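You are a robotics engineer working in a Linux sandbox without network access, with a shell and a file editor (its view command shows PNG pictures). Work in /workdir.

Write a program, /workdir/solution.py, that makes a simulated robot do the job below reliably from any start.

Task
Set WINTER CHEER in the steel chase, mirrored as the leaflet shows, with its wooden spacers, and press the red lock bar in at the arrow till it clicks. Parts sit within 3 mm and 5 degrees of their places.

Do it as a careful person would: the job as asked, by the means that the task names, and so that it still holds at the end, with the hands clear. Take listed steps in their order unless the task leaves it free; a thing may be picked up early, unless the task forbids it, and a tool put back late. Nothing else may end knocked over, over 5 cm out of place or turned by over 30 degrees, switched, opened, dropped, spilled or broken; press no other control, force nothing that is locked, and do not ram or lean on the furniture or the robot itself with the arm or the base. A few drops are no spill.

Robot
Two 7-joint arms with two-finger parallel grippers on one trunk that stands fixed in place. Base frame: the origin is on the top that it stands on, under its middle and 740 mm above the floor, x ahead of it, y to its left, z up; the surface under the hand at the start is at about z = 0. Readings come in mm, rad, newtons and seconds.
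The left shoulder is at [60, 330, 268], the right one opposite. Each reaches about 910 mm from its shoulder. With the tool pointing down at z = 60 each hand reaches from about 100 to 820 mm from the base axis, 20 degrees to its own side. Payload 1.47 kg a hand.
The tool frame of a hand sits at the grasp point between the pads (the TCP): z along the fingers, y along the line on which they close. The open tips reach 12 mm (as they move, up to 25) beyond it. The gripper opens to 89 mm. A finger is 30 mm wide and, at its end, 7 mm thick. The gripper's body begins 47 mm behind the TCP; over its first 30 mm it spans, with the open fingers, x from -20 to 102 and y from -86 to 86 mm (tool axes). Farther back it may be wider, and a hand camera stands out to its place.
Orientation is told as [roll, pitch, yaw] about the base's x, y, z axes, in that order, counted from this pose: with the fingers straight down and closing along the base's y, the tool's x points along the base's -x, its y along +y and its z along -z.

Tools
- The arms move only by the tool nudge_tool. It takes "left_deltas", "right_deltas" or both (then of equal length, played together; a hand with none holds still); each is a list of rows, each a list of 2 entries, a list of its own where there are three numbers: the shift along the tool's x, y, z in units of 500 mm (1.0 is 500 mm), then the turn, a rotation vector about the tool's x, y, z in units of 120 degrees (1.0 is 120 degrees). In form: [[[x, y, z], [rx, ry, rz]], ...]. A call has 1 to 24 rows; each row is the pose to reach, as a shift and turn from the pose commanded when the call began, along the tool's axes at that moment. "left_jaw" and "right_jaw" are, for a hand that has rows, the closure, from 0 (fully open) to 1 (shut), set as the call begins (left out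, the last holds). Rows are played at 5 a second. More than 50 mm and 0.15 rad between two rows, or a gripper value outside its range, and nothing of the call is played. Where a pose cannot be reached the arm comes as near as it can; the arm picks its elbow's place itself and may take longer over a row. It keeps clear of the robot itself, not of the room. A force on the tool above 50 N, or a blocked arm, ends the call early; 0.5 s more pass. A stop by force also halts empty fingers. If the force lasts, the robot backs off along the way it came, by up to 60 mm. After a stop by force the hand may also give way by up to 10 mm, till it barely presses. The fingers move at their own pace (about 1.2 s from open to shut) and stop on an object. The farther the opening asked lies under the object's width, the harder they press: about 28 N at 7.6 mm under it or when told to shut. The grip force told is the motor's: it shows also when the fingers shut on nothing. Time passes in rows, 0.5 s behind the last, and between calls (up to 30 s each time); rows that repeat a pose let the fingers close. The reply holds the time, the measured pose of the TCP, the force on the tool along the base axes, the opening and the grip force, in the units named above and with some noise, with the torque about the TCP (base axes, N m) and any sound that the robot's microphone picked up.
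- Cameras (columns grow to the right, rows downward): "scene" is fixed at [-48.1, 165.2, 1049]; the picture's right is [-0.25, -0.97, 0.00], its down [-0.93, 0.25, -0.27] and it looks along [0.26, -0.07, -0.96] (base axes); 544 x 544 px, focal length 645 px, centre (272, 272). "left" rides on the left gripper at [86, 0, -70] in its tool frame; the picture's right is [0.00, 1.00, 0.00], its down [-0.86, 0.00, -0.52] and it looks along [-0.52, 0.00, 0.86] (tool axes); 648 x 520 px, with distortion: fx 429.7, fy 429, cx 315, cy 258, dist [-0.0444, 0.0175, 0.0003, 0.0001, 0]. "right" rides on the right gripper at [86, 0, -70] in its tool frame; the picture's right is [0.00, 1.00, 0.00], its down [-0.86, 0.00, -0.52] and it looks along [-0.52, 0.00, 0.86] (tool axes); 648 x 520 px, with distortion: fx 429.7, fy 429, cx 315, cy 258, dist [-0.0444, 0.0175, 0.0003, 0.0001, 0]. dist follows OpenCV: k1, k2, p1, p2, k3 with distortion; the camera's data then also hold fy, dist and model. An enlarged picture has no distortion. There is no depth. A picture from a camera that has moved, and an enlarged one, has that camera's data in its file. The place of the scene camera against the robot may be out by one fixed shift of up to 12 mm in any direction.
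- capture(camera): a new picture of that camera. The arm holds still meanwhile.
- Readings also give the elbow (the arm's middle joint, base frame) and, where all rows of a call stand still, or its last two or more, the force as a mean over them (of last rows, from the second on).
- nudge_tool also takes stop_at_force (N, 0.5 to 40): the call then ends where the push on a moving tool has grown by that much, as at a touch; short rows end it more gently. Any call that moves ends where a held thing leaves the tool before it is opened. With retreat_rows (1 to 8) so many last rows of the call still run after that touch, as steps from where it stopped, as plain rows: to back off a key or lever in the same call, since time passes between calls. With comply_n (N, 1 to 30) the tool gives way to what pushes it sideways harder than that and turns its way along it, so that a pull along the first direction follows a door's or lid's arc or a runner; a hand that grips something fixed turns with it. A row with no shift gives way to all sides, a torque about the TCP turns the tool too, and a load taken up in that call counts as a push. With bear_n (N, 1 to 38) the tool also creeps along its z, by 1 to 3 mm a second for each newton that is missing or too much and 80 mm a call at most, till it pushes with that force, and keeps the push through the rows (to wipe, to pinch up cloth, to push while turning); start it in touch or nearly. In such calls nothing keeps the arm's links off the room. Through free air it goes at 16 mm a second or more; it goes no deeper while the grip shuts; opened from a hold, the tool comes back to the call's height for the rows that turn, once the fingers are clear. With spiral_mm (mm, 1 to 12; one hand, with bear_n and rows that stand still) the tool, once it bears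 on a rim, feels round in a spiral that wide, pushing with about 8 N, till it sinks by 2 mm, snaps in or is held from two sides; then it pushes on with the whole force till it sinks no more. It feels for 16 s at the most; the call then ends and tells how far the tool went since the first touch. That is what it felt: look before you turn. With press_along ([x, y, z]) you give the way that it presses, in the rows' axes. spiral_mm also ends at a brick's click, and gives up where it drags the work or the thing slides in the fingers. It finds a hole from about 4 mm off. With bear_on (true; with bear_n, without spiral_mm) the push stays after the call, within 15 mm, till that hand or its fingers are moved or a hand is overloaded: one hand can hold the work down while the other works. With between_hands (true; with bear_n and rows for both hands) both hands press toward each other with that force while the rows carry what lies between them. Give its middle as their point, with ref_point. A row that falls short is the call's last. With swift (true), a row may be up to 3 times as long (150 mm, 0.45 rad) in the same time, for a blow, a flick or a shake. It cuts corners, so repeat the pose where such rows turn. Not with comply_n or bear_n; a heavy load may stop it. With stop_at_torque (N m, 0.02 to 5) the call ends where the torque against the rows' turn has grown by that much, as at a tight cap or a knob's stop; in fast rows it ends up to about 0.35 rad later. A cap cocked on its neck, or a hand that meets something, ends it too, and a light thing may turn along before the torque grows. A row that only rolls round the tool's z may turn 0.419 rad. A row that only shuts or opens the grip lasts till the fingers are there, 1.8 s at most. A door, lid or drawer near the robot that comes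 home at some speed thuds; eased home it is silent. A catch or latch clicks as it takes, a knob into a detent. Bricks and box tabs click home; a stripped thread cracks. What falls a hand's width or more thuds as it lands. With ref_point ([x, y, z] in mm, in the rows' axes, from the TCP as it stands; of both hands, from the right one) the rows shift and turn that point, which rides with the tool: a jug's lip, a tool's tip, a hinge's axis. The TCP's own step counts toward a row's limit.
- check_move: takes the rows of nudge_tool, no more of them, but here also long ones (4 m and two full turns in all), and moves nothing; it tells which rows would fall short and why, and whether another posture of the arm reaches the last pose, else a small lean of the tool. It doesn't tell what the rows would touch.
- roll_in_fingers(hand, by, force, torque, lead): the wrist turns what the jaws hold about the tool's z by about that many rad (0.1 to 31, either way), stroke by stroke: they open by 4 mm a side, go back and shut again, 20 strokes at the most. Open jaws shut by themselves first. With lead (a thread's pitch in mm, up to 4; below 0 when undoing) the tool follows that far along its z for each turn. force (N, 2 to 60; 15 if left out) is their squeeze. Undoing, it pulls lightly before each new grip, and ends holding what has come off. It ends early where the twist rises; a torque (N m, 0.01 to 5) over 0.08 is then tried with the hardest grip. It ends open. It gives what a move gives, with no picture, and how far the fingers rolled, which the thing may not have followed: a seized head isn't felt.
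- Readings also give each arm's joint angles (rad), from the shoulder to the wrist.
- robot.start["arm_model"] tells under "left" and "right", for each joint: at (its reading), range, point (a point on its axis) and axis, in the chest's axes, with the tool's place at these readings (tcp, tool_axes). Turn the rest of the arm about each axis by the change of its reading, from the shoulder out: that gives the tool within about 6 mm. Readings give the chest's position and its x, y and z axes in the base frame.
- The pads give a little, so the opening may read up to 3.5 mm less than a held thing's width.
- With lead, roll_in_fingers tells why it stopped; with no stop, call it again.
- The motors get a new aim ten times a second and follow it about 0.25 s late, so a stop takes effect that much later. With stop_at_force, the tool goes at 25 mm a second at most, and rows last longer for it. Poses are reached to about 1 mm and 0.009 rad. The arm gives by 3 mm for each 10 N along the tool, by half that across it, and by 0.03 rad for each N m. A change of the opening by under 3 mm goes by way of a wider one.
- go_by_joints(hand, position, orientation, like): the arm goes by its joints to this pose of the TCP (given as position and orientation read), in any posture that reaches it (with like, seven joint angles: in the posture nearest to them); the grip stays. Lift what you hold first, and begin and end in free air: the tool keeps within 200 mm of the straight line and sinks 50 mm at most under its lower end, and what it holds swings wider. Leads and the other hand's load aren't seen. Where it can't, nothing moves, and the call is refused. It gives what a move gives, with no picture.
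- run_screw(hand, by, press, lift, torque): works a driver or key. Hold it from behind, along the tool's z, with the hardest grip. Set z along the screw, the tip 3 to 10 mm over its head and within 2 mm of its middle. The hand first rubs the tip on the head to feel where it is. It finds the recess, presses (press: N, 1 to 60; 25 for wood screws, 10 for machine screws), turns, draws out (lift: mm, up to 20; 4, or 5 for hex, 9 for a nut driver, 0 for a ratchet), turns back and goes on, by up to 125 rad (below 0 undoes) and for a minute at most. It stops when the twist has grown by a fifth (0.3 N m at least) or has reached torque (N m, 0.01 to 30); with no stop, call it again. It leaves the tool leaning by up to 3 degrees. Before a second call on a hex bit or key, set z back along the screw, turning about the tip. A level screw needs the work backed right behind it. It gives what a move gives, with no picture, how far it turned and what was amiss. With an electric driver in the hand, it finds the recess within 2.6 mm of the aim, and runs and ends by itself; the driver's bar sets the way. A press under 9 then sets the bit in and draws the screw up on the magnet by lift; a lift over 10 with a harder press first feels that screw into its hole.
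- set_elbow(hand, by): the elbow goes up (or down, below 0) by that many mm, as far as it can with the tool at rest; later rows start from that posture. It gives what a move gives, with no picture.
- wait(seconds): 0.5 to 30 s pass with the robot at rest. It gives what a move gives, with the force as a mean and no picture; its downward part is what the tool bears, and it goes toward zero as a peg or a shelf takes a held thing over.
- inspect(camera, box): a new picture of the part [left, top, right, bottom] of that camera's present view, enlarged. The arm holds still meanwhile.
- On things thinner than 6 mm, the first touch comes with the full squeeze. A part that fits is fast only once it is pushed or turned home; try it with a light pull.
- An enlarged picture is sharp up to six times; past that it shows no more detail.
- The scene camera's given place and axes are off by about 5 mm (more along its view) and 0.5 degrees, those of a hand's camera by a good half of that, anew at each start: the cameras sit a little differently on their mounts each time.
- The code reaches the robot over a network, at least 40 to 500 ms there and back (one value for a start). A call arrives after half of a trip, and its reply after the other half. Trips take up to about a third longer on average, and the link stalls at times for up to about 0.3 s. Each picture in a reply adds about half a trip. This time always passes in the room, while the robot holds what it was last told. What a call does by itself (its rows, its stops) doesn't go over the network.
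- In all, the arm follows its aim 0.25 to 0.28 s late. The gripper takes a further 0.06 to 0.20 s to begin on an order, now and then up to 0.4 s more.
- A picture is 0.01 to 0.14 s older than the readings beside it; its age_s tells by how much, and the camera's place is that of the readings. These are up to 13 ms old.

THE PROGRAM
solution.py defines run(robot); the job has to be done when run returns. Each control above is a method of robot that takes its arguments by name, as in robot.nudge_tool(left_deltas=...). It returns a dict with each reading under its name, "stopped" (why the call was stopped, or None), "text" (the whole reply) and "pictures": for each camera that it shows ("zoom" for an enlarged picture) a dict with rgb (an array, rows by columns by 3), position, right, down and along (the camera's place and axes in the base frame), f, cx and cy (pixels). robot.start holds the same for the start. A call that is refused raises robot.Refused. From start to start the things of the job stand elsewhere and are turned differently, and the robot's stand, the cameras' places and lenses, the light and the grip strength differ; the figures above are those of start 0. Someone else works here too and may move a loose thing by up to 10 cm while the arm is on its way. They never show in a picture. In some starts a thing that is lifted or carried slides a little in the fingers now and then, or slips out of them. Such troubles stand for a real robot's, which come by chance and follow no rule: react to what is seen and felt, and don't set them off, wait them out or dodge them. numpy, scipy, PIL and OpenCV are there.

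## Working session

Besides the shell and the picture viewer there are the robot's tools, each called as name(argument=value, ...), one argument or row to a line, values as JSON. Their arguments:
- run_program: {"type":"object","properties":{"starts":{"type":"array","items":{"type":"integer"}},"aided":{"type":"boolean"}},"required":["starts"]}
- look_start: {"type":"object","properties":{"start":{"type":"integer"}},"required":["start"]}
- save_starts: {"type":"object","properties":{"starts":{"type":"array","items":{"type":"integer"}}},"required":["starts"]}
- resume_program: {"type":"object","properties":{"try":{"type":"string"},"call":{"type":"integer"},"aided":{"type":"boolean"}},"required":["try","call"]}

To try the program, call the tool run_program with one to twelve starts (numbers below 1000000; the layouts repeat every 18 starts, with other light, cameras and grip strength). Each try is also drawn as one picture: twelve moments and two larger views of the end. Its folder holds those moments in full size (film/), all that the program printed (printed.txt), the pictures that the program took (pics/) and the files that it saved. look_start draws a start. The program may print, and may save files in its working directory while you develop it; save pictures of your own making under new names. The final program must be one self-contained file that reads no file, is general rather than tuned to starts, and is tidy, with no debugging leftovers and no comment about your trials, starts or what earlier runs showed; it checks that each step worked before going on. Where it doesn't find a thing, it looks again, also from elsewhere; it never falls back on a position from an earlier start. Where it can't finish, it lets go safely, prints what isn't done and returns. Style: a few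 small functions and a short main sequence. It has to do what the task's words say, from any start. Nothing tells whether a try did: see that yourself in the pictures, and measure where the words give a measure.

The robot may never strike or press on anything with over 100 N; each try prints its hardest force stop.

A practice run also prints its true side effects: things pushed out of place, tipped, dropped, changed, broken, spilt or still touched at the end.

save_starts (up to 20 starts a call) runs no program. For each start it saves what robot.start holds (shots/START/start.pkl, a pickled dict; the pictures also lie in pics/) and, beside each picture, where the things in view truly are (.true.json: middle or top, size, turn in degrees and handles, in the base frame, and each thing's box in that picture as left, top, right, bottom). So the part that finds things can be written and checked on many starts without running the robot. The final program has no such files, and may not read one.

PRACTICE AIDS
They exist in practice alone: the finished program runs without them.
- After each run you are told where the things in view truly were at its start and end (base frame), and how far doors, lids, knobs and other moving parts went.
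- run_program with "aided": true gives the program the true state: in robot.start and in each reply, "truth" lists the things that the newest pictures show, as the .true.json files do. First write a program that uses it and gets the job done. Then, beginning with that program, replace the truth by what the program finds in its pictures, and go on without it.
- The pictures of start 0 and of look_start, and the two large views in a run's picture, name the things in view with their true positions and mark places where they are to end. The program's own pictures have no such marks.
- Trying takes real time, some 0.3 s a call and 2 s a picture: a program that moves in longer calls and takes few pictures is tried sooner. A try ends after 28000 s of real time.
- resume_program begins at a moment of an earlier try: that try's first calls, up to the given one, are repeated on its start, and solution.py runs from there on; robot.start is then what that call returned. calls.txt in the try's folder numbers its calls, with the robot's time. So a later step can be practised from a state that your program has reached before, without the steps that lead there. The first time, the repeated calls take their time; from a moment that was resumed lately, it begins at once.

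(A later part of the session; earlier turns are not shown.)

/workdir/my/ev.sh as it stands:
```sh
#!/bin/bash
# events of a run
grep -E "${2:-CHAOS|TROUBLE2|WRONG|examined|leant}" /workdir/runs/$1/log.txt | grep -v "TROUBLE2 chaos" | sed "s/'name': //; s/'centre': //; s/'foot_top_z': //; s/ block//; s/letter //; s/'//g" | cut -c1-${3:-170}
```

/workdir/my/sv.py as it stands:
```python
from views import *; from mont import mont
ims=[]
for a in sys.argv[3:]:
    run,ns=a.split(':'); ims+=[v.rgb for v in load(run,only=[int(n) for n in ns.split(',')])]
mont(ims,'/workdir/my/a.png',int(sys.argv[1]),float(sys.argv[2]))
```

run_program(
  starts=[12,2,9,0],
  aided=true,
)

```text
start 12: the program ran to its end; ended at 2467 s after 1654 calls; force stops 0; side effects: none; picture: runs/021_start12/film.png
truly, at the start (base frame, mm): steel chase middle [303.0, -84.0, 8.0], turned -92.0 degrees; letter w block middle [334.0, -337.0, 12.0], turned -99.0 degrees; letter i block middle [370.0, 159.0, 12.0], turned -37.0 degrees; letter n block middle [84.0, -89.0, 10.0], turned 42.0 degrees; letter t block middle [340.0, -259.0, 12.0], turned 40.0 degrees; letter e block middle [191.0, -215.0, 10.0], turned 37.0 degrees; letter r block middle [528.0, -443.0, 10.0], turned -122.0 degrees; spacing block middle [417.0, -33.0, 9.0], turned -59.0 degrees; letter c block middle [508.0, -374.0, 11.0], turned 70.0 degrees; letter h block middle [484.0, 46.0, 12.0], turned 50.0 degrees; letter e block middle [433.0, 120.0, 12.0], turned 17.0 degrees; letter e block middle [268.0, -454.0, 11.0], turned -22.0 degrees; letter r block middle [93.0, 74.0, 10.0], turned 67.0 degrees; spacing block middle [184.0, -284.0, 7.0], turned 97.0 degrees; spacing bar middle [489.0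, -178.0, 8.0], turned -82.0 degrees; lock bar middle [387.0, 57.0, 10.0], turned 94.0 degrees
truly, at the end (base frame, mm): steel chase middle [303.0, -84.0, 8.0], turned -92.0 degrees; letter w block middle [332.0, -151.0, 20.0], turned -92.0 degrees; letter i block middle [333.0, -124.0, 20.0], turned -92.0 degrees; letter n block middle [333.0, -104.0, 20.0], turned -92.0 degrees; letter t block middle [334.0, -78.0, 20.0], turned -92.0 degrees; letter e block middle [335.0, -55.0, 20.0], turned -92.0 degrees; letter r block middle [336.0, -30.0, 20.0], turned -92.0 degrees; spacing block middle [270.0, -162.0, 17.0], turned 88.0 degrees; letter c block middle [271.0, -141.0, 20.0], turned -92.0 degrees; letter h block middle [273.0, -115.0, 20.0], turned -92.0 degrees; letter e block middle [274.0, -90.0, 20.0], turned -92.0 degrees; letter e block middle [275.0, -68.0, 20.0], turned -92.0 degrees; letter r block middle [275.0, -43.0, 20.0], turned -92.0 degrees; spacing block middle [276.0, -23.0, 17.0], turned 88.0 degrees; spacing bar middle [304.0, -92.0, 16.0], turned 88.0 degrees; lock bar middle [317.0, 20.0, 16.0], turned -70.0 degrees
Not done: there is no room for the fingers. Still to be set and locked: lock bar.

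start 2: the program ran to its end; ended at 3581 s after 2324 calls; force stops 0; side effects: none; picture: runs/021_start2/film.png
truly, at the start (base frame, mm): steel chase middle [315.0, 32.0, 8.0], turned -91.0 degrees; letter w block middle [355.0, -153.0, 12.0], turned -80.0 degrees; letter i block middle [521.0, 377.0, 10.0], turned -133.0 degrees; letter n block middle [114.0, -51.0, 10.0], turned 19.0 degrees; letter t block middle [184.0, 119.0, 10.0], turned -174.0 degrees; letter e block middle [193.0, 227.0, 10.0], turned 166.0 degrees; letter r block middle [277.0, -337.0, 10.0], turned -180.0 degrees; spacing block middle [415.0, 225.0, 9.0], turned -36.0 degrees; letter c block middle [200.0, -167.0, 11.0], turned 92.0 degrees; letter h block middle [465.0, -59.0, 12.0], turned -87.0 degrees; letter e block middle [465.0, 294.0, 12.0], turned -131.0 degrees; letter e block middle [467.0, 97.0, 12.0], turned 131.0 degrees; letter r block middle [350.0, 178.0, 12.0], turned 33.0 degrees; spacing block middle [251.0, -284.0, 9.0], turned -80.0 degrees; spacing bar middle [414.0, 45.0, 8.0], turned -91.0 degrees; lock bar middle [374.0, 326.0, 10.0], turned 131.0 degrees
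truly, at the end (base frame, mm): steel chase middle [315.0, 32.0, 8.0], turned -91.0 degrees; letter w block middle [344.0, -35.0, 20.0], turned -91.0 degrees; letter i block middle [445.0, -3.0, 12.0], turned -180.0 degrees; letter n block middle [344.0, 32.0, 20.0], turned -91.0 degrees; letter t block middle [446.0, -201.0, 12.0], turned 0.0 degrees; letter e block middle [425.0, 107.0, 12.0], turned 179.0 degrees; letter r block middle [277.0, -337.0, 10.0], turned -180.0 degrees; spacing block middle [415.0, 225.0, 9.0], turned -36.0 degrees; letter c block middle [200.0, -167.0, 11.0], turned 92.0 degrees; letter h block middle [345.0, 3.0, 20.0], turned 89.0 degrees; letter e block middle [269.0, -113.0, 12.0], turned -90.0 degrees; letter e block middle [357.0, -179.0, 12.0], turned 0.0 degrees; letter r block middle [346.0, 103.0, 20.0], turned -91.0 degrees; spacing block middle [251.0, -284.0, 9.0], turned -80.0 degrees; spacing bar middle [311.0, 24.0, 16.0], turned -92.0 degrees; lock bar middle [374.0, 326.0, 10.0], turned 131.0 degrees
Not done: the I does not go in. Still to be set and locked: I, N, T, E, R, spacer, C, H, E, E, R, spacer, lock bar.

start 9: the program ran to its end; ended at 1339 s after 1001 calls; force stops 0; side effects: none; picture: runs/021_start9/film.png
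truly, at the start (base frame, mm): steel chase middle [321.0, -23.0, 8.0], turned -91.0 degrees; letter w block middle [429.0, -249.0, 12.0], turned 80.0 degrees; letter i block middle [488.0, 30.0, 12.0], turned 56.0 degrees; letter n block middle [194.0, -341.0, 10.0], turned -174.0 degrees; letter t block middle [169.0, -139.0, 10.0], turned 76.0 degrees; letter e block middle [323.0, 157.0, 12.0], turned -88.0 degrees; letter r block middle [264.0, -370.0, 10.0], turned 99.0 degrees; spacing block middle [179.0, 165.0, 7.0], turned 105.0 degrees; letter c block middle [527.0, -288.0, 10.0], turned 45.0 degrees; letter h block middle [434.0, 129.0, 12.0], turned -68.0 degrees; letter e block middle [533.0, 256.0, 10.0], turned -37.0 degrees; letter e block middle [310.0, -288.0, 12.0], turned -97.0 degrees; letter r block middle [405.0, 218.0, 12.0], turned -99.0 degrees; spacing block middle [251.0, -172.0, 9.0], turned 94.0 degrees; spacing bar middle [426.0, 4.0, 8.0], turned -94.0 degrees; lock bar middle [392.0, 304.0, 10.0], turned -100.0 degrees
truly, at the end (base frame, mm): steel chase middle [321.0, -23.0, 8.0], turned -91.0 degrees; letter w block middle [351.0, -89.0, 20.0], turned -91.0 degrees; letter i block middle [351.0, -62.0, 20.0], turned -91.0 degrees; letter n block middle [352.0, -42.0, 20.0], turned -91.0 degrees; letter t block middle [352.0, -17.0, 20.0], turned -91.0 degrees; letter e block middle [291.0, -30.0, 20.0], turned -91.0 degrees; letter r block middle [353.0, 32.0, 20.0], turned -91.0 degrees; spacing block middle [290.0, -101.0, 17.0], turned 89.0 degrees; letter c block middle [290.0, -81.0, 20.0], turned -91.0 degrees; letter h block middle [290.0, -54.0, 20.0], turned -91.0 degrees; letter e block middle [292.0, -7.0,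 20.0], turned -91.0 degrees; letter e block middle [352.0, 7.0, 20.0], turned -91.0 degrees; letter r block middle [292.0, 18.0, 20.0], turned -90.0 degrees; spacing block middle [293.0, 39.0, 17.0], turned -91.0 degrees; spacing bar middle [321.0, -31.0, 16.0], turned 89.0 degrees; lock bar middle [323.0, 62.0, 18.0], turned -91.0 degrees

start 0: the program ran to its end; ended at 2202 s after 1476 calls; force stops 0; side effects: none; picture: runs/021_start0/film.png
truly, at the start (base frame, mm): steel chase middle [321.0, 1.0, 8.0], turned -89.0 degrees; letter w block middle [443.0, -65.0, 12.0], turned 94.0 degrees; letter i block middle [86.0, 188.0, 10.0], turned 178.0 degrees; letter n block middle [79.0, -113.0, 10.0], turned -92.0 degrees; letter t block middle [193.0, -28.0, 10.0], turned 134.0 degrees; letter e block middle [104.0, 48.0, 10.0], turned 87.0 degrees; letter r block middle [364.0, -199.0, 12.0], turned 58.0 degrees; spacing block middle [201.0, 149.0, 8.0], turned 85.0 degrees; letter c block middle [428.0, -214.0, 12.0], turned -97.0 degrees; letter h block middle [193.0, 210.0, 10.0], turned 82.0 degrees; letter e block middle [449.0, 381.0, 12.0], turned 70.0 degrees; letter e block middle [312.0, -317.0, 10.0], turned 76.0 degrees; letter r block middle [469.0, 237.0, 12.0], turned -2.0 degrees; spacing block middle [183.0, -142.0, 7.0], turned 77.0 degrees; spacing bar middle [329.0, 143.0, 8.0], turned -179.0 degrees; lock bar middle [378.0, 269.0, 10.0], turned -21.0 degrees
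truly, at the end (base frame, mm): steel chase middle [321.0, 1.0, 8.0], turned -89.0 degrees; letter w block middle [352.0, -64.0, 20.0], turned -89.0 degrees; letter i block middle [352.0, -37.0, 20.0], turned -89.0 degrees; letter n block middle [352.0, -17.0, 20.0], turned -89.0 degrees; letter t block middle [351.0, 8.0, 20.0], turned -89.0 degrees; letter e block middle [290.0, -7.0, 20.0], turned -89.0 degrees; letter r block middle [351.0, 57.0, 20.0], turned -89.0 degrees; spacing block middle [292.0, -78.0, 17.0], turned -89.0 degrees; letter c block middle [291.0, -58.0, 20.0], turned -89.0 degrees; letter h block middle [291.0, -32.0, 20.0], turned -89.0 degrees; letter e block middle [290.0, 17.0, 20.0], turned -89.0 degrees; letter e block middle [351.0, 32.0, 20.0], turned -89.0 degrees; letter r block middle [289.0, 41.0, 20.0], turned -89.0 degrees; spacing block middle [290.0, 62.0, 17.0], turned -89.0 degrees; spacing bar middle [322.0, -8.0, 16.0], turned 91.0 degrees; lock bar middle [319.0, 86.0, 18.0], turned -89.0 degrees
```

```bash
cd /workdir; grep -c leant runs/021*/log.txt; my/ev.sh 021_start12 "CHAOS|TROUBLE2|WRONG" 130; echo; my/ev.sh 021_start12 "PLAN lock|examined . lock|stopped" 250 | tail -32 | head -12
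```

```text
runs/021_start0/log.txt:0
runs/021_start12/log.txt:0
runs/021_start2/log.txt:0
runs/021_start9/log.txt:0
129 CHAOS spacing bar u 0.9 tilt -0.14 {spacing bar, [314.0, -100.0, 20.0], yaw: -77.0, tilt: 3, [8.0, 31.0]}
181 CHAOS W u 1.25 tilt 0.18 {w, [334.0, -134.0, 24.0], yaw: -92.0, tilt: 12, [8.0, 39.0]}
262 CHAOS I u 0.82 tilt -0.13 {i, [332.0, -47.0, 15.0], yaw: 159.0, tilt: 90, [8.0, 22.0]}
363 TROUBLE2 the I is not seen in the fingers
435 CHAOS N u 1.2 tilt 0.13 {n, [330.0, -85.0, 20.0], yaw: -83.0, tilt: 0, [8.0, 31.0]}
480 CHAOS T u 0.83 tilt -0.22 {t, [329.0, -68.0, 29.0], yaw: -11.0, tilt: 90, [8.0, 50.0]}
603 CHAOS E u 0.87 tilt 0.29 {e, [395.0, -136.0, 12.0], yaw: -148.0, tilt: 180, [0.0, 23.0]}
702 CHAOS R u 0.94 tilt -0.08 {r, [361.0, -23.0, 29.0], yaw: 171.0, tilt: 90, [16.0, 42.0]}
833 CHAOS spacer u 1.25 tilt -0.06 {spacing, [271.0, -154.0, 29.0], yaw: 35.0, tilt: 90, [8.0, 50.0]}
972 CHAOS C u 1.29 tilt -0.12 {c, [270.0, -125.0, 27.0], yaw: -101.0, tilt: 24, [8.0, 46.0]}
1070 CHAOS H u 1.3 tilt 0.19 {h, [269.0, -91.0, 24.0], yaw: -98.0, tilt: 12, [8.0, 40.0]}
1091 TROUBLE2 there is no room for the fingers
1280 TROUBLE2 the E is not where it was seen
1337 TROUBLE2 the E is not seen in the fingers
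1420 TROUBLE2 stopped (left hand): the held thing left the tool; the commanded pose is now the measured one
1508 TROUBLE2 stopped (right hand): the held thing left the tool; the commanded pose is now the measured one
1575 CHAOS lock bar u 1.35 tilt 0.05 {lock bar, [319.0, 23.0, 16.0], yaw: -64.0, tilt: 90, [0.0, 32.0]}
1989 TROUBLE2 there is no room for the fingers
1997 TROUBLE2 the lock bar was taken for something else
2011 TROUBLE2 there is no room for the fingers
2021 TROUBLE2 the hand does not get to the part
2032 TROUBLE2 the hand does not get to the part
2042 TROUBLE2 the hand does not get to the part
2054 TROUBLE2 the hand does not get to the part
2066 TROUBLE2 the hand does not get to the part
2069 TROUBLE2 the lock bar cannot be gripped where it lies
2842 TROUBLE2 the fingers missed the lock bar
2860 TROUBLE2 the fingers missed the lock bar
2879 TROUBLE2 the fingers missed the lock bar
2897 TROUBLE2 the fingers missed the lock bar
2912 TROUBLE2 the fingers missed the lock bar
2928 TROUBLE2 there is no room for the fingers

1507 leg right 1697.7 (271.6 8.9 79.1 / 179.9 0.7 76.7) off 0.22 err [-1.09 13.12  0.79] w 31.9 stopped (right hand): the held thing left the tool; the commanded pose is now the measured one
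1507 TROUBLE stopped (right hand): the held thing left the tool; the commanded pose is now the measured one
1508 TROUBLE2 stopped (right hand): the held thing left the tool; the commanded pose is now the measured one
1557 PLAN lock bar(385.3 54.5 -0.1 / -0.6 1.0 94.4) 0.98 0.91; left (-16.5 0.0 35.0 / 180.0 0.0 180.0) 1.93 direct
1759 examined 4 lock bar*[ 20. 103.  32.](320.7 18.9 -0.9 / 3.4 11.2 99.1) 0.86 0.33; lock bar*[ 20. 103.  32.](319.9 20.5 -2.8 / -4.9 -4.2 -81.4) 0.87 0.32; TRUE lock bar d=[ 2.13 -0.92] yaw -64.0 tilt 90 z [0.0, 32.0]
1981 examined 4 lock bar*[ 32. 103.  20.](318.5 23.6 12.5 / -0.9 -0.0 100.0) 0.85 0.50; lock bar*[ 32. 103.  20.](318.6 23.5 12.5 / 0.9 -0.7 -80.0) 0.83 0.50; TRUE lock bar d=[-0.61  0.62] yaw -64.0 tilt 90 z [0.0, 32.0]
1982 PLAN lock bar*[ 32. 103.  20.](318.5 23.6 12.5 / -0.9 -0.0 100.0) 0.85 0.50; right (25.0 -0.0 30.0 / 180.0 0.0 -0.0) 8.03 (313.0 89.0 6.4 / 0.0 -53.6 -90.0)
1993 PLAN lock bar*[ 32. 103.  20.](320.7 9.6 3.8 / 0.2 8.5 99.9) 0.85 0.50; right (-0.0 -0.0 39.1 / -180.0 0.0 -90.0) 1.67 (269.0 89.0 0.0 / 0.0 0.0 -90.0)
2001 PLAN lock bar*[ 32. 103.  20.](316.9 26.3 11.3 / 0.1 -18.3 99.5) 0.85 0.50; left (25.0 -0.0 30.0 / 180.0 0.0 -0.0) 8.49 (269.0 89.0 6.4 / 0.0 -53.6 90.0)
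2011 nudge left 1941.3 [ 0. -0. 15.] -> (309.2 26.3 63.7 / 169.8 -27.0 108.5) err [0. 0. 0.] F [0.2 0.5 2.8] w 43.5 0.4 stopped in row 3 (left hand): the force on the tool changed by as much as was asked; the commanded pose now li
2015 PLAN lock bar*[ 32. 103.  20.](317.7 27.4 10.9 / -10.6 -27.0 109.0) 0.85 0.50; left (25.0 -0.0 30.0 / 180.0 0.0 -0.0) 8.89 (335.0 89.0 6.4 / 0.0 -53.6 90.0)
2021 nudge left 1959.2 [-24.31 -12.13  16.15] -> (305.7 19.5 66.3 / 161.8 -31.6 116.0) err [0. 0. 0.] F [ 0.3 -0.4  1.9] w 44.5 0.0 stopped in row 2 (left hand): the force on the tool changed by as much as was asked; the commanded pose now li
```

```bash
cd /workdir; my/ev.sh 021_start2 "CHAOS|TROUBLE2|WRONG|PLAN" 170 | sed -E 's/ 0\.[0-9]+ [01]\.[0-9]+; (left|right) \([^)]*\)//' | head -90
```

```text
181 PLAN spacing bar(411.7 48.0 0.2 / -0.3 1.5 88.9) 0.96 direct
206 PLAN W(357.0 -152.6 0.9 / 0.4 0.3 -80.5) 0.93 direct
220 CHAOS W u 1.25 tilt 0.07 {w, [344.0, -32.0, 24.0], yaw: -102.0, tilt: 13, [8.0, 40.0]}
231 PLAN W(345.4 -32.1 10.2 / 7.4 1.4 -101.1) 2.27 (379.0 -201.0 0.0 / 0.0 0.0 180.0)
257 PLAN W(378.0 -200.7 0.4 / 0.0 0.1 179.9) 0.99 direct
284 PLAN I(522.5 378.0 -2.3 / 0.3 -0.8 46.8) 1.49 direct
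313 PLAN N(114.8 -53.7 -1.9 / -0.0 -0.2 19.2) 4.53 (467.0 19.0 0.0 / 0.0 0.0 90.0)
343 PLAN N(467.2 19.1 -0.1 / -0.6 -0.5 89.8) 2.2 direct
368 PLAN T(185.1 116.9 -2.1 / 0.4 0.4 -174.2) 1.39 direct
384 CHAOS T u 0.84 tilt -0.29 {t, [317.0, 57.0, 35.0], yaw: 173.0, tilt: 0, [23.0, 46.0]}
464 PLAN T(317.1 57.2 22.7 / 0.4 -0.0 173.3) 1.3 direct
487 PLAN E(463.6 295.9 0.4 / -0.5 0.4 -131.3) 1.44 direct
514 PLAN R(348.5 179.9 0.4 / 1.5 0.0 33.0) 1.12 direct
530 CHAOS R u 1.06 tilt -0.24 {r, [349.0, 88.0, 24.0], yaw: -91.0, tilt: 12, [8.0, 39.0]}
543 PLAN E(345.6 61.6 8.4 / -0.2 0.1 -90.5) 3.55 (467.0 19.0 0.0 / 0.0 0.0 90.0)
590 WRONG [4]
620 PLAN T(466.6 42.8 -0.1 / 0.1 -0.4 90.3) 2.25 direct
675 PLAN R(351.0 88.4 9.8 / 8.7 0.8 -91.3) 1.3 (357.0 -179.0 0.0 / 0.0 0.0 0.0)
691 TROUBLE2 there is no room for the fingers
694 PLAN E(194.0 224.2 -2.2 / 1.1 0.0 165.8) 1.55 direct
716 CHAOS E u 1.2 tilt 0.17 {e, [346.0, 73.0, 20.0], yaw: -91.0, tilt: 0, [8.0, 31.0]}
1302 PLAN E(465.4 98.7 0.0 / -0.1 -0.1 130.6) 1.72 direct
1372 TROUBLE2 the E does not go in
1386 WRONG [0]
1619 PLAN E*[20. 42. 23.](301.5 16.6 22.9 / -0.2 -0.4 143.5) 4.34 (445.0 107.0 8.5 / 0.0 -56.8 0.0)
1655 PLAN T(345.4 38.4 8.5 / -0.1 0.0 -91.3) 1.52 (313.0 195.0 0.0 / 0.0 0.0 -90.0)
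1665 TROUBLE2 the T is not where it was seen
1674 PLAN N(344.9 13.2 8.4 / -0.1 0.0 -91.3) 1.85 (313.0 195.0 0.0 / 0.0 0.0 90.0)
1682 TROUBLE2 there is no room for the fingers
1686 PLAN N(342.1 12.6 7.6 / -0.9 -5.6 -91.1) 3.12 (291.0 195.0 0.0 / 0.0 0.0 90.0)
1692 TROUBLE2 the R was taken for something else
1698 PLAN R(341.8 9.5 9.3 / 1.3 8.2 88.1) 2.28 (291.0 195.0 0.0 / 0.0 0.0 90.0)
1704 TROUBLE2 the N was taken for something else
1709 PLAN N(342.4 13.0 8.3 / 0.5 0.5 88.4) 2.11 (313.0 195.0 0.0 / 0.0 0.0 -90.0)
1735 PLAN T(334.5 54.3 7.5 / 0.3 -0.2 -95.3) 4.21 (445.0 -201.0 0.0 / 0.0 0.0 0.0)
1759 PLAN E(344.4 76.4 7.4 / 0.4 -2.1 -94.6) 2.61 (269.0 -113.0 0.0 / 0.0 0.0 -90.0)
1779 PLAN spacing bar(302.2 24.4 7.9 / -1.4 0.1 92.9) 0.91 direct
2033 TROUBLE2 not found: I
2169 PLAN I(312.7 214.9 0.2 / -0.2 0.1 88.1) 1.68 direct
2183 CHAOS I u 1.17 tilt -0.22 {i, [338.0, -1.0, 33.0], yaw: 99.0, tilt: 56, [18.0, 47.0]}
2446 PLAN T*[20. 42. 24.](336.3 -2.1 16.1 / 7.3 -9.6 87.4) 4.91 (445.0 19.0 8.4 / 0.0 -55.5 0.0)
2455 TROUBLE2 there is no room for the fingers
2460 PLAN T*[20. 42. 24.](335.7 2.9 16.0 / 9.1 -20.6 86.1) 6.89 (445.0 19.0 8.4 / 0.0 -55.5 0.0)
2485 TROUBLE2 the T is not seen in the fingers
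2555 PLAN I(466.1 -64.6 0.8 / -1.5 -0.8 94.3) 2.48 direct
2603 TROUBLE2 the I does not go in
2730 PLAN I*[20. 42. 14.](468.8 23.6 -0.1 / 0.3 -2.0 -91.4) 10.29 (445.0 -3.0 10.5 / 0.0 -70.4 0.0)
2849 PLAN I(435.5 -4.5 0.4 / -0.1 0.0 -178.8) 1.79 direct
2850 TROUBLE2 the right arm has no free way
2854 PLAN I(435.5 -4.5 0.4 / -0.1 0.0 -178.8) 2.09 direct
2918 TROUBLE2 the I does not go in
2921 PLAN I(445.4 -2.9 0.7 / -0.1 0.3 179.9) 1.79 direct
2977 TROUBLE2 the I does not go in
2980 PLAN I(446.5 -2.8 -0.0 / -0.6 -3.1 0.3) 1.56 direct
3034 TROUBLE2 the I does not go in
3037 PLAN I(446.9 -25.2 0.3 / 0.5 -3.9 -0.1) 1.58 direct
3093 TROUBLE2 the I does not go in
```

```bash
cd /workdir; awk '$1>=530 && $1<=730' runs/021_start2/log.txt | grep -vE " (nudge|leg|big) " | grep -vE "slot (spacing bar|W|I|N) " | sed 's/TRUE letter//; s/ block//' | cut -c1-200 | head -120
```

```text
530 view 135
530 CHAOS R u 1.06 tilt -0.24 {'name': 'letter r', 'centre': [349.0, 88.0, 24.0], 'yaw': -91.0, 'tilt': 12, 'foot_top_z': [8.0, 39.0]}
530 TROUBLE chaos
532 TROUBLE2 chaos
534 view 136
534 chase chase(315.1 31.9 0.4 / 0.0 -0.0 -91.3) 0.93 0.89; change (-0.3 0.3 0.0 / 0.2 0.2 0.0) TRUE steel chase d=[ 0.09 -0.08] yaw -91.0 tilt 0 z [0.0, 16.0]
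534 slot T (0.7 0.1 0.0 / 0.1 0.1 0.4) 0.95 0.79  t d=[-0.45  0.06] yaw -91.0 tilt 0 z [8.0, 31.0]
534 slot E (0.5 -0.4 -0.0 / -0.2 0.1 0.8) 0.94 0.83  e d=[-0.4  -0.39] yaw -91.0 tilt 0 z [8.0, 31.0]
538 view 137
539 view 138
540 small [351.21  90.31  19.  ] R(350.9 88.3 9.7 / 8.5 0.8 -91.3) 0.92 0.91; H(350.5 88.4 8.8 / 7.0 0.5 -91.2) 0.74 0.84;
540 read ('R', 0.91, 0.91) ('U', 0.68, 0.77) ('H', 0.66, 0.77)
540 found R(351.0 88.4 9.8 / 8.7 0.8 -91.3) 0.92 0.91;  r d=[0.43 0.25] yaw -91.0 tilt 12 z [8.0, 39.0]
543 PLAN E(345.6 61.6 8.4 / -0.2 0.1 -90.5) 0.00 0.00; right (9.0 0.0 39.6 / 180.0 0.0 180.0) 3.55 (467.0 19.0 0.0 / 0.0 0.0 90.0)
552 view 139
552 read ('E', 0.86, 0.91) ('F', 0.66, 0.76) ('R', 0.37, 0.51)
553 confirm E(345.2 61.9 8.0 / -0.0 0.1 -91.1) 0.95 0.95;  e d=[-0.76 -0.11] yaw -91.0 tilt 0 z [8.0, 31.0]
555 view 140
555 read ('E', 0.89, 0.87) ('F', 0.67, 0.74) ('R', 0.33, 0.39)
555 confirm E(345.3 62.0 8.0 / -0.1 0.0 -90.9) 0.91 0.93;  e d=[-0.63 -0.02] yaw -91.0 tilt 0 z [8.0, 31.0]
561 view 141
561 in hand E(344.5 61.1 49.6 / -0.2 1.0 -90.8) 0.97 0.89; change (0.0 0.2 -0.1 / -0.1 1.0 0.3)
566 view 142
566 in hand E(467.1 19.9 42.0 / 0.1 -1.7 89.8) 0.96 0.92; change (0.5 0.1 -0.0 / 0.2 -1.7 -0.3)
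571 view 143
571 in hand E(466.6 19.7 0.1 / -0.1 0.1 89.7) 0.96 0.86; change (0.0 -0.1 -0.1 / -0.2 0.2 -0.2)
575 view 144
576 chase chase(314.8 31.4 0.2 / -0.1 -0.1 -91.1) 0.94 0.90; change (0.5 -0.3 -0.2 / -0.1 -0.1 0.2) TRUE steel chase d=[-0.2  -0.56] yaw -91.0 tilt 0 z [0.0, 16.0]
576 slot T (1.1 -1.3 -0.0 / -0.1 -0.0 -1.5) 0.16 0.34  n d=[-0.11 21.25] yaw -92.0 tilt 0 z [8.0, 31.0]
579 view 145
579 chase chase(314.8 31.5 -0.0 / 0.0 -0.1 -91.1) 0.95 0.90; change (-0.1 0.0 -0.2 / 0.1 -0.1 0.0) TRUE steel chase d=[-0.21 -0.45] yaw -91.0 tilt 0 z [0.0, 16.0]
579 slot T (-0.5 -1.2 -0.0 / -0.0 -0.0 -0.8) 0.25 0.43  n d=[-0.02 22.96] yaw -92.0 tilt 0 z [8.0, 31.0]
583 view 146
583 chase chase(315.0 31.7 0.1 / -0.1 -0.1 -91.2) 0.94 0.90; change (-0.2 0.2 0.1 / -0.1 0.1 -0.0) TRUE steel chase d=[-0.01 -0.29] yaw -91.0 tilt 0 z [0.0, 16.0]
583 slot T (-0.8 -1.3 -0.0 / -0.1 0.1 -0.7) 0.2 0.38  n d=[ 0.05 23.46] yaw -92.0 tilt 0 z [8.0, 31.0]
587 view 147
587 chase chase(314.8 31.6 0.3 / -0.1 -0.1 -91.1) 0.93 0.89; change (0.1 -0.2 0.1 / -0.0 0.0 0.0) TRUE steel chase d=[-0.18 -0.36] yaw -91.0 tilt 0 z [0.0, 16.0]
587 slot T (0.7 -2.9 -0.0 / -0.1 -0.0 -0.4) 0.26 0.18  n d=[-1.77 21.92] yaw -92.0 tilt 0 z [8.0, 31.0]
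590 view 148
590 chase chase(314.8 31.4 0.2 / -0.1 -0.1 -91.1) 0.94 0.90; change (0.2 0.0 -0.1 / 0.0 -0.1 0.0) TRUE steel chase d=[-0.14 -0.6 ] yaw -91.0 tilt 0 z [0.0, 16.0]
590 slot T (-0.8 -1.2 -0.0 / -0.1 0.0 -1.1) 0.18 0.38  n d=[ 0.06 23.16] yaw -92.0 tilt 0 z [8.0, 31.0]
590 WRONG [4]
592 view 149
603 dropped? T(466.1 43.5 0.0 / 0.9 -2.0 89.8) 0.95 0.88; T(461.7 42.7 5.9 / 3.3 -1.6 90.7) 0.94 0.79; T(454.0 40.5 17.4 / 6.9 0.2 90.8) 0.91 0.61; T*[20. 24. 42.](332.9 -5.0 28.2 / 0.7 3.6 87.8) 0.53
610 view 150
613 view 151
616 view 152
619 view 153
620 examined 4 T(466.6 42.8 -0.1 / 0.1 -0.4 90.3) 0.96 0.85; T(466.7 42.7 -0.1 / 0.1 0.2 -89.6) 0.63 0.71;  t d=[-0.36 -0.3 ] yaw 90.0 tilt 0 z [0.0, 23.0]
620 PLAN T(466.6 42.8 -0.1 / 0.1 -0.4 90.3) 0.96 0.85; left (-5.3 -0.0 37.2 / 180.0 0.0 -0.0) 2.25 direct
626 view 154
627 read ('T', 0.93, 0.96) ('T', 0.59, 0.76) ('E', 0.22, 0.54)
627 confirm T(466.7 42.7 0.1 / 0.1 -0.1 89.8) 0.98 0.95;  t d=[-0.27 -0.35] yaw 90.0 tilt 0 z [0.0, 23.0]
629 view 155
629 read ('T', 0.92, 0.95) ('T', 0.61, 0.74) ('F', 0.28, 0.49)
629 confirm T(466.7 42.8 0.1 / 0.1 -0.0 90.1) 0.97 0.95;  t d=[-0.27 -0.19] yaw 90.0 tilt 0 z [0.0, 23.0]
635 view 156
635 in hand T(466.6 42.6 41.5 / -0.1 -0.7 90.0) 0.90 0.84; change (0.3 0.1 0.0 / -0.2 -0.7 0.1)
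643 view 157
643 in hand T(348.8 43.9 41.4 / 0.2 0.3 -91.2) 0.89 0.88; change (-0.4 -0.1 -1.1 / 0.1 0.4 0.0)
643 chase near chase(315.0 31.6 0.2 / 0.0 -0.1 -91.3) 0.64 0.76; (-0.2 0.1 0.0 / 0.1 0.0 -0.2)
645 view 158
645 in hand T(349.2 42.3 36.7 / 0.1 -0.1 -91.2) 0.89 0.89; change (-0.1 -0.0 -0.0 / -0.0 -0.0 0.1)
645 at (-4.0 3.9 28.5 / 0.1 0.0 -0.1)
647 view 159
647 in hand T(349.6 42.3 33.9 / 0.2 -0.0 -91.3) 0.88 0.92; change (0.0 0.0 0.1 / 0.1 0.1 -0.1)
654 view 160
654 in hand T(345.1 45.5 16.1 / -0.3 2.1 -91.3) 0.96 0.79; change (-0.8 0.0 0.3 / 0.1 2.5 -0.1)
654 at (-7.2 -0.2 8.0 / -0.3 2.2 -0.1)
656 view 161
656 in hand T(345.2 45.1 34.3 / -0.5 1.7 -91.2) 0.95 0.83; change (0.4 -0.1 0.3 / -0.2 -0.3 0.0)
666 view 162
666 in hand T(345.5 39.4 11.2 / 0.7 0.9 -91.4) 0.96 0.77; change (-0.8 0.3 -0.7 / 0.4 0.6 -0.1)
666 at (-1.1 0.3 3.1 / 0.7 1.0 -0.3)
673 view 163
673 chase chase(315.1 31.9 0.5 / 0.2 -0.0 -91.3) 0.93 0.90; change (-0.5 0.2 0.3 / 0.2 0.1 -0.2) TRUE steel chase d=[ 0.05 -0.09] yaw -91.0 tilt 0 z [0.0, 16.0]
673 slot T (0.3 -0.2 0.0 / 0.0 0.1 -0.2) 0.95 0.89  t d=[0.16 0.4 ] yaw -91.0 tilt 0 z [8.0, 31.0]
675 PLAN R(351.0 88.4 9.8 / 8.7 0.8 -91.3) 0.92 0.91; right (0.0 0.0 34.2 / 180.0 0.0 90.0) 1.3 (357.0 -179.0 0.0 / 0.0 0.0 0.0)
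684 view 164
684 read ('R', 0.85, 0.89) ('U', 0.65, 0.78) ('H', 0.55, 0.71)
684 confirm R(349.9 99.5 11.3 / 11.8 -0.9 -89.4) 0.90 0.88;  r d=[-0.17 -0.37] yaw -89.0 tilt 12 z [8.0, 39.0]
688 view 165
688 read ('R', 0.81, 0.87) ('U', 0.63, 0.74) ('H', 0.57, 0.68)
688 confirm R(350.9 99.3 12.6 / 12.4 -0.3 -88.9) 0.91 0.83;  r d=[ 0.71 -0.67] yaw -89.0 tilt 12 z [8.0, 39.0]
690 TROUBLE there is no room for the fingers
691 TROUBLE2 there is no room for the fingers
694 view 166
694 chase chase(314.9 31.4 0.1 / -0.0 -0.2 -91.2) 0.95 0.93; change (0.5 -0.2 -0.3 / -0.2 -0.2 0.2) TRUE steel chase d=[-0.14 -0.56] yaw -91.0 tilt 0 z [0.0, 16.0]
694 slot T (0.2 -0.2 0.0 / -0.0 0.0 -0.3) 0.97 0.97  t d=[-0.01  0.15] yaw -91.0 tilt 0 z [8.0, 31.0]
694 PLAN E(194.0 224.2 -2.2 / 1.1 0.0 165.8) 0.97 0.85; right (-5.9 0.0 37.2 / 180.0 0.0 180.0) 1.55 direct
698 view 167
698 read ('E', 0.87, 0.95) ('F', 0.67, 0.81) ('T', 0.35, 0.56)
698 confirm E(192.9 227.3 -2.2 / 0.1 0.1 165.8) 0.96 0.91;  e d=[-0.14  0.29] yaw 166.0 tilt 0 z [-2.0, 21.0]
700 view 168
700 read ('E', 0.86, 0.93) ('F', 0.67, 0.8) ('T', 0.35, 0.59)
700 confirm E(193.2 227.5 -2.1 / -0.0 0.1 166.0) 0.96 0.93;  e d=[0.15 0.52] yaw 166.0 tilt 0 z [-2.0, 21.0]
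706 view 169
706 in hand E(190.9 228.7 38.4 / 0.1 -1.1 166.1) 0.93 0.86; change (1.1 0.4 -0.5 / 0.1 -1.2 0.2)
716 view 170
716 CHAOS E u 1.2 tilt 0.17 {'name': 'letter e', 'centre': [346.0, 73.0, 20.0], 'yaw': -91.0, 'tilt': 0, 'foot_top_z': [8.0, 31.0]}
716 TROUBLE chaos
718 TROUBLE2 chaos
721 view 171
721 chase chase(314.8 31.7 0.0 / 0.1 -0.2 -91.2) 0.95 0.89; change (-0.3 -0.0 -0.1 / 0.1 0.1 -0.0) TRUE steel chase d=[-0.18 -0.27] yaw -91.0 tilt 0 z [0.0, 16.0]
721 slot T (0.2 -0.2 -0.0 / -0.1 -0.0 -0.2) 0.97 0.93  t d=[-0.04  0.42] yaw -91.0 tilt 0 z [8.0, 31.0]
724 view 172
```

```bash
cd /workdir; awk '$1>=721 && $1<=830' runs/021_start2/log.txt | grep -vE " (nudge|leg|big) " | sed 's/TRUE letter//; s/ block//' | cut -c1-260 | head -30; cd my; python3 sv.py 2 1 021_start2:171,172,173,174
```

```text
721 view 171
721 chase chase(314.8 31.7 0.0 / 0.1 -0.2 -91.2) 0.95 0.89; change (-0.3 -0.0 -0.1 / 0.1 0.1 -0.0) TRUE steel chase d=[-0.18 -0.27] yaw -91.0 tilt 0 z [0.0, 16.0]
721 slot spacing bar (-0.3 -1.6 -0.2 / 0.1 0.3 -1.1) 0.97 0.8 TRUE spacing bar d=[ 0.04 -0.06] yaw 88.0 tilt 0 z [8.0, 23.0]
721 slot W (-0.2 -0.6 -0.1 / -0.1 0.5 -0.1) 0.93 0.94  w d=[ 0.09 -0.01] yaw -91.0 tilt 0 z [8.0, 31.0]
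721 slot I (0.1 -0.4 -0.0 / -0.1 0.0 -0.0) 0.96 0.97  i d=[-0.11  0.03] yaw 89.0 tilt 0 z [8.0, 31.0]
721 slot N (0.3 -0.3 -0.1 / -0.1 0.0 -0.0) 0.91 0.89  n d=[-0.64  0.12] yaw -91.0 tilt 0 z [8.0, 31.0]
721 slot T (0.2 -0.2 -0.0 / -0.1 -0.0 -0.2) 0.97 0.93  t d=[-0.04  0.42] yaw -91.0 tilt 0 z [8.0, 31.0]
724 view 172
732 dropped? E(345.9 69.3 30.3 / -1.0 0.8 -89.3) 0.94 0.91; E(345.9 69.2 29.5 / -1.4 1.1 -89.5) 0.94 0.89; E(458.3 96.1 12.1 / 3.9 -2.2 127.1) 0.89 0.58; E(352.5 69.2 17.9 / 12.6 2.6 -90.1) 0.83 0.54;
739 view 173
742 view 174
748 view 175
751 view 176
751 examined 4 E(346.2 69.2 31.4 / -0.2 0.4 -89.1) 0.94 0.79; E(346.3 69.3 31.4 / -0.0 -1.1 90.9) 0.19 0.63;  e d=[0.26 0.13] yaw -89.0 tilt 0 z [31.0, 55.0]
755 view 177
758 view 178
762 view 179
770 view 180
770 examined 4 E(467.1 96.8 0.3 / -0.3 0.1 130.6) 0.95 0.79; E(467.2 96.8 0.2 / 0.3 -1.3 -49.6) 0.00 0.68;  e d=[ 0.09 -0.18] yaw 131.0 tilt 0 z [0.0, 23.0]
773 view 181
784 dropped? E(344.9 68.9 31.3 / -3.6 -0.1 -89.0) 0.95 0.94; E(345.3 69.0 30.3 / -2.6 -0.3 -89.0) 0.96 0.93; E(344.4 66.6 21.9 / -4.1 -9.1 -89.7) 0.89 0.60; E*[20. 23. 42.](333.3 53.2 6.5 / 4.0 -0.3 87.7) 0.63 0.83;
794 view 182
801 view 183
808 view 184
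810 view 185
811 examined 4 E(346.5 69.1 31.6 / 0.4 0.5 -89.3) 0.95 0.77; E(346.7 69.1 31.7 / -0.8 -0.6 90.9) 0.20 0.62;  e d=[0.48 0.01] yaw -89.0 tilt 0 z [31.0, 55.0]
814 view 186
817 view 187
820 view 188
823 view 189
```

View /workdir/my/a.png

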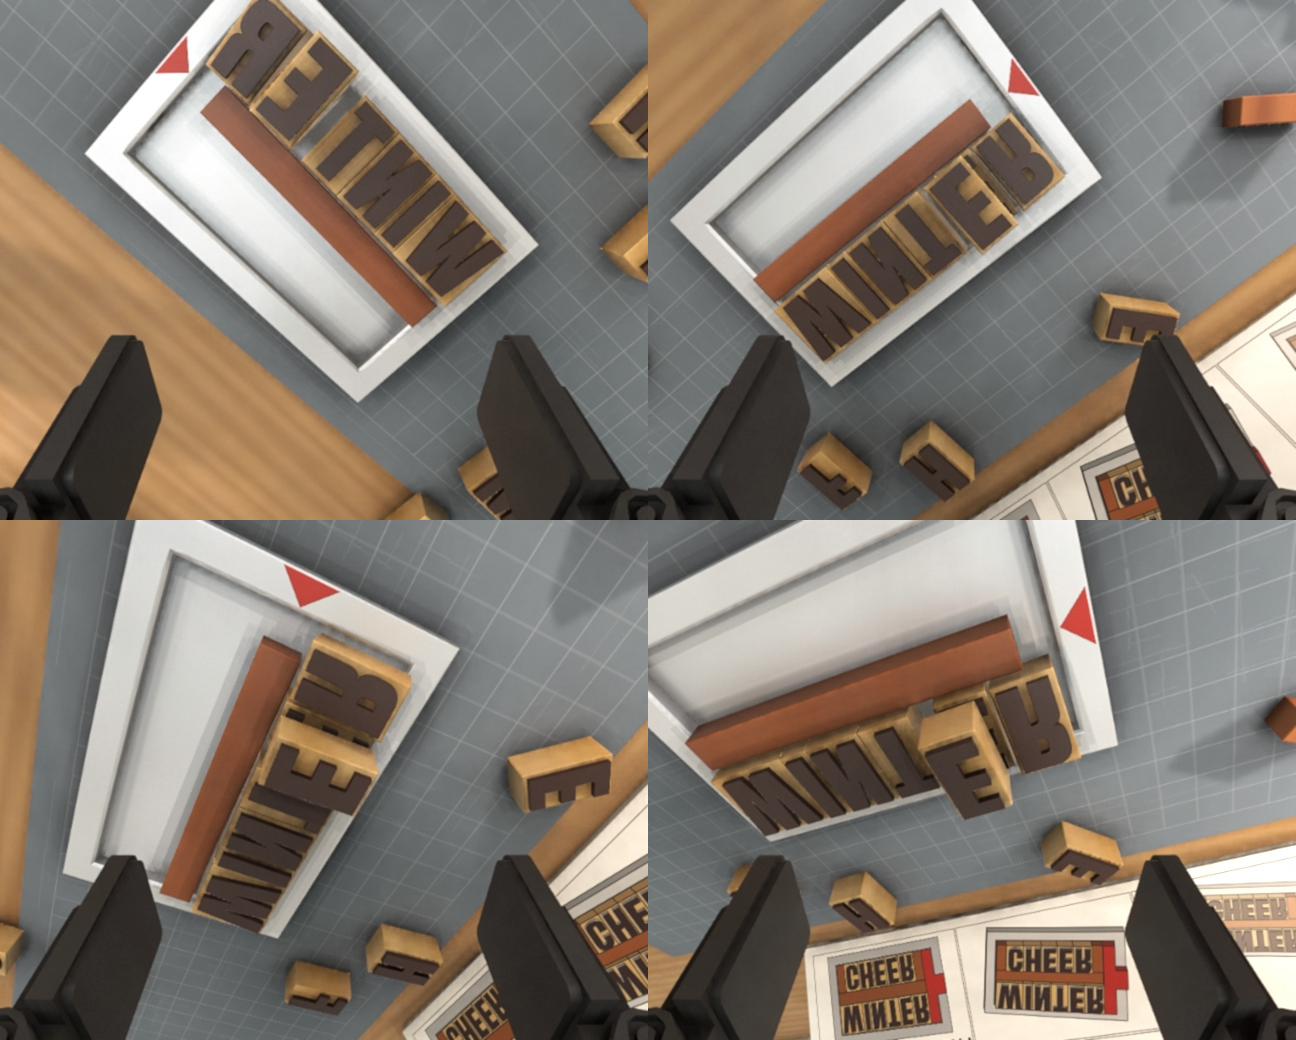

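```bash
cd /workdir; awk '$1>=1575 && $1<=1990' runs/021_start12/log.txt | grep -vE " (nudge|leg|slot|small|read) " | sed 's/TRUE letter//; s/ block//; s/lock bar/L/g' | cut -c1-250 | head -50
```

```text
1575 view 354
1575 CHAOS L u 1.35 tilt 0.05 {'name': 'L', 'centre': [319.0, 23.0, 16.0], 'yaw': -64.0, 'tilt': 90, 'foot_top_z': [0.0, 32.0]}
1575 TROUBLE chaos
1577 TROUBLE2 chaos
1580 view 355
1580 chase chase(303.3 -84.5 -0.2 / -0.0 -0.0 -92.3) 0.85 0.84; change (-0.3 -0.1 0.0 / -0.1 0.0 -0.0) TRUE steel chase d=[ 0.33 -0.5 ] yaw -92.0 tilt 0 z [0.0, 16.0]
1588 view 356
1590 big L(316.5 31.9 0.2 / 0.9 -1.0 -80.5) 0.52 0.45;
1591 view 357
1738 dropped? L*[ 20. 103.  32.](317.8 21.4 17.7 / -5.4 -5.0 -80.1) 0.90 0.73; L*[ 20. 103.  32.](319.0 21.6 13.4 / 2.9 -4.4 -80.4) 0.90 0.72; L*[ 20. 103.  32.](318.9 21.5 13.3 / 2.7 -4.4 -80.4) 0.90 0.71; L*[ 20. 103.  32.](319.2 21.6 12.6 / 3.0 -4
1749 view 358
1751 view 359
1755 view 360
1758 view 361
1759 examined 4 L*[ 20. 103.  32.](320.7 18.9 -0.9 / 3.4 11.2 99.1) 0.86 0.33; L*[ 20. 103.  32.](319.9 20.5 -2.8 / -4.9 -4.2 -81.4) 0.87 0.32; TRUE L d=[ 2.13 -0.92] yaw -64.0 tilt 90 z [0.0, 32.0]
1761 view 362
1960 dropped? L*[ 32. 103.  20.](324.1 20.7 32.7 / 3.8 -3.7 -81.0) 0.87 0.71; L*[ 32. 103.  20.](324.2 20.7 32.8 / 4.2 -3.7 -81.0) 0.87 0.71; L(325.9 13.1 32.1 / -1.6 3.4 99.6) 0.84 0.72; L*[ 20. 103.  32.](319.5 24.3 18.9 / 3.2 7.5 -80.1) 0.89 0.65;
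1970 view 363
1974 view 364
1978 view 365
1980 view 366
1981 examined 4 L*[ 32. 103.  20.](318.5 23.6 12.5 / -0.9 -0.0 100.0) 0.85 0.50; L*[ 32. 103.  20.](318.6 23.5 12.5 / 0.9 -0.7 -80.0) 0.83 0.50; TRUE L d=[-0.61  0.62] yaw -64.0 tilt 90 z [0.0, 32.0]
1982 PLAN L*[ 32. 103.  20.](318.5 23.6 12.5 / -0.9 -0.0 100.0) 0.85 0.50; right (25.0 -0.0 30.0 / 180.0 0.0 -0.0) 8.03 (313.0 89.0 6.4 / 0.0 -53.6 -90.0)
1987 view 367
1987 confirm L*[ 32. 103.  20.](318.5 20.3 10.3 / -0.1 5.6 100.1) 0.96 0.68; TRUE L d=[-0.72 -1.73] yaw -64.0 tilt 90 z [0.0, 32.0]
1989 view 368
1989 confirm L*[ 32. 103.  20.](320.7 9.6 3.8 / 0.2 8.5 99.9) 0.97 0.72; TRUE L d=[  1.46 -11.94] yaw -64.0 tilt 90 z [0.0, 32.0]
1989 TROUBLE there is no room for the fingers
1989 TROUBLE2 there is no room for the fingers
```

```bash
cd /workdir/my; python3 sv.py 3 0.8 021_start12:356,358,359,360,361,362
```

```text
(no output)
```

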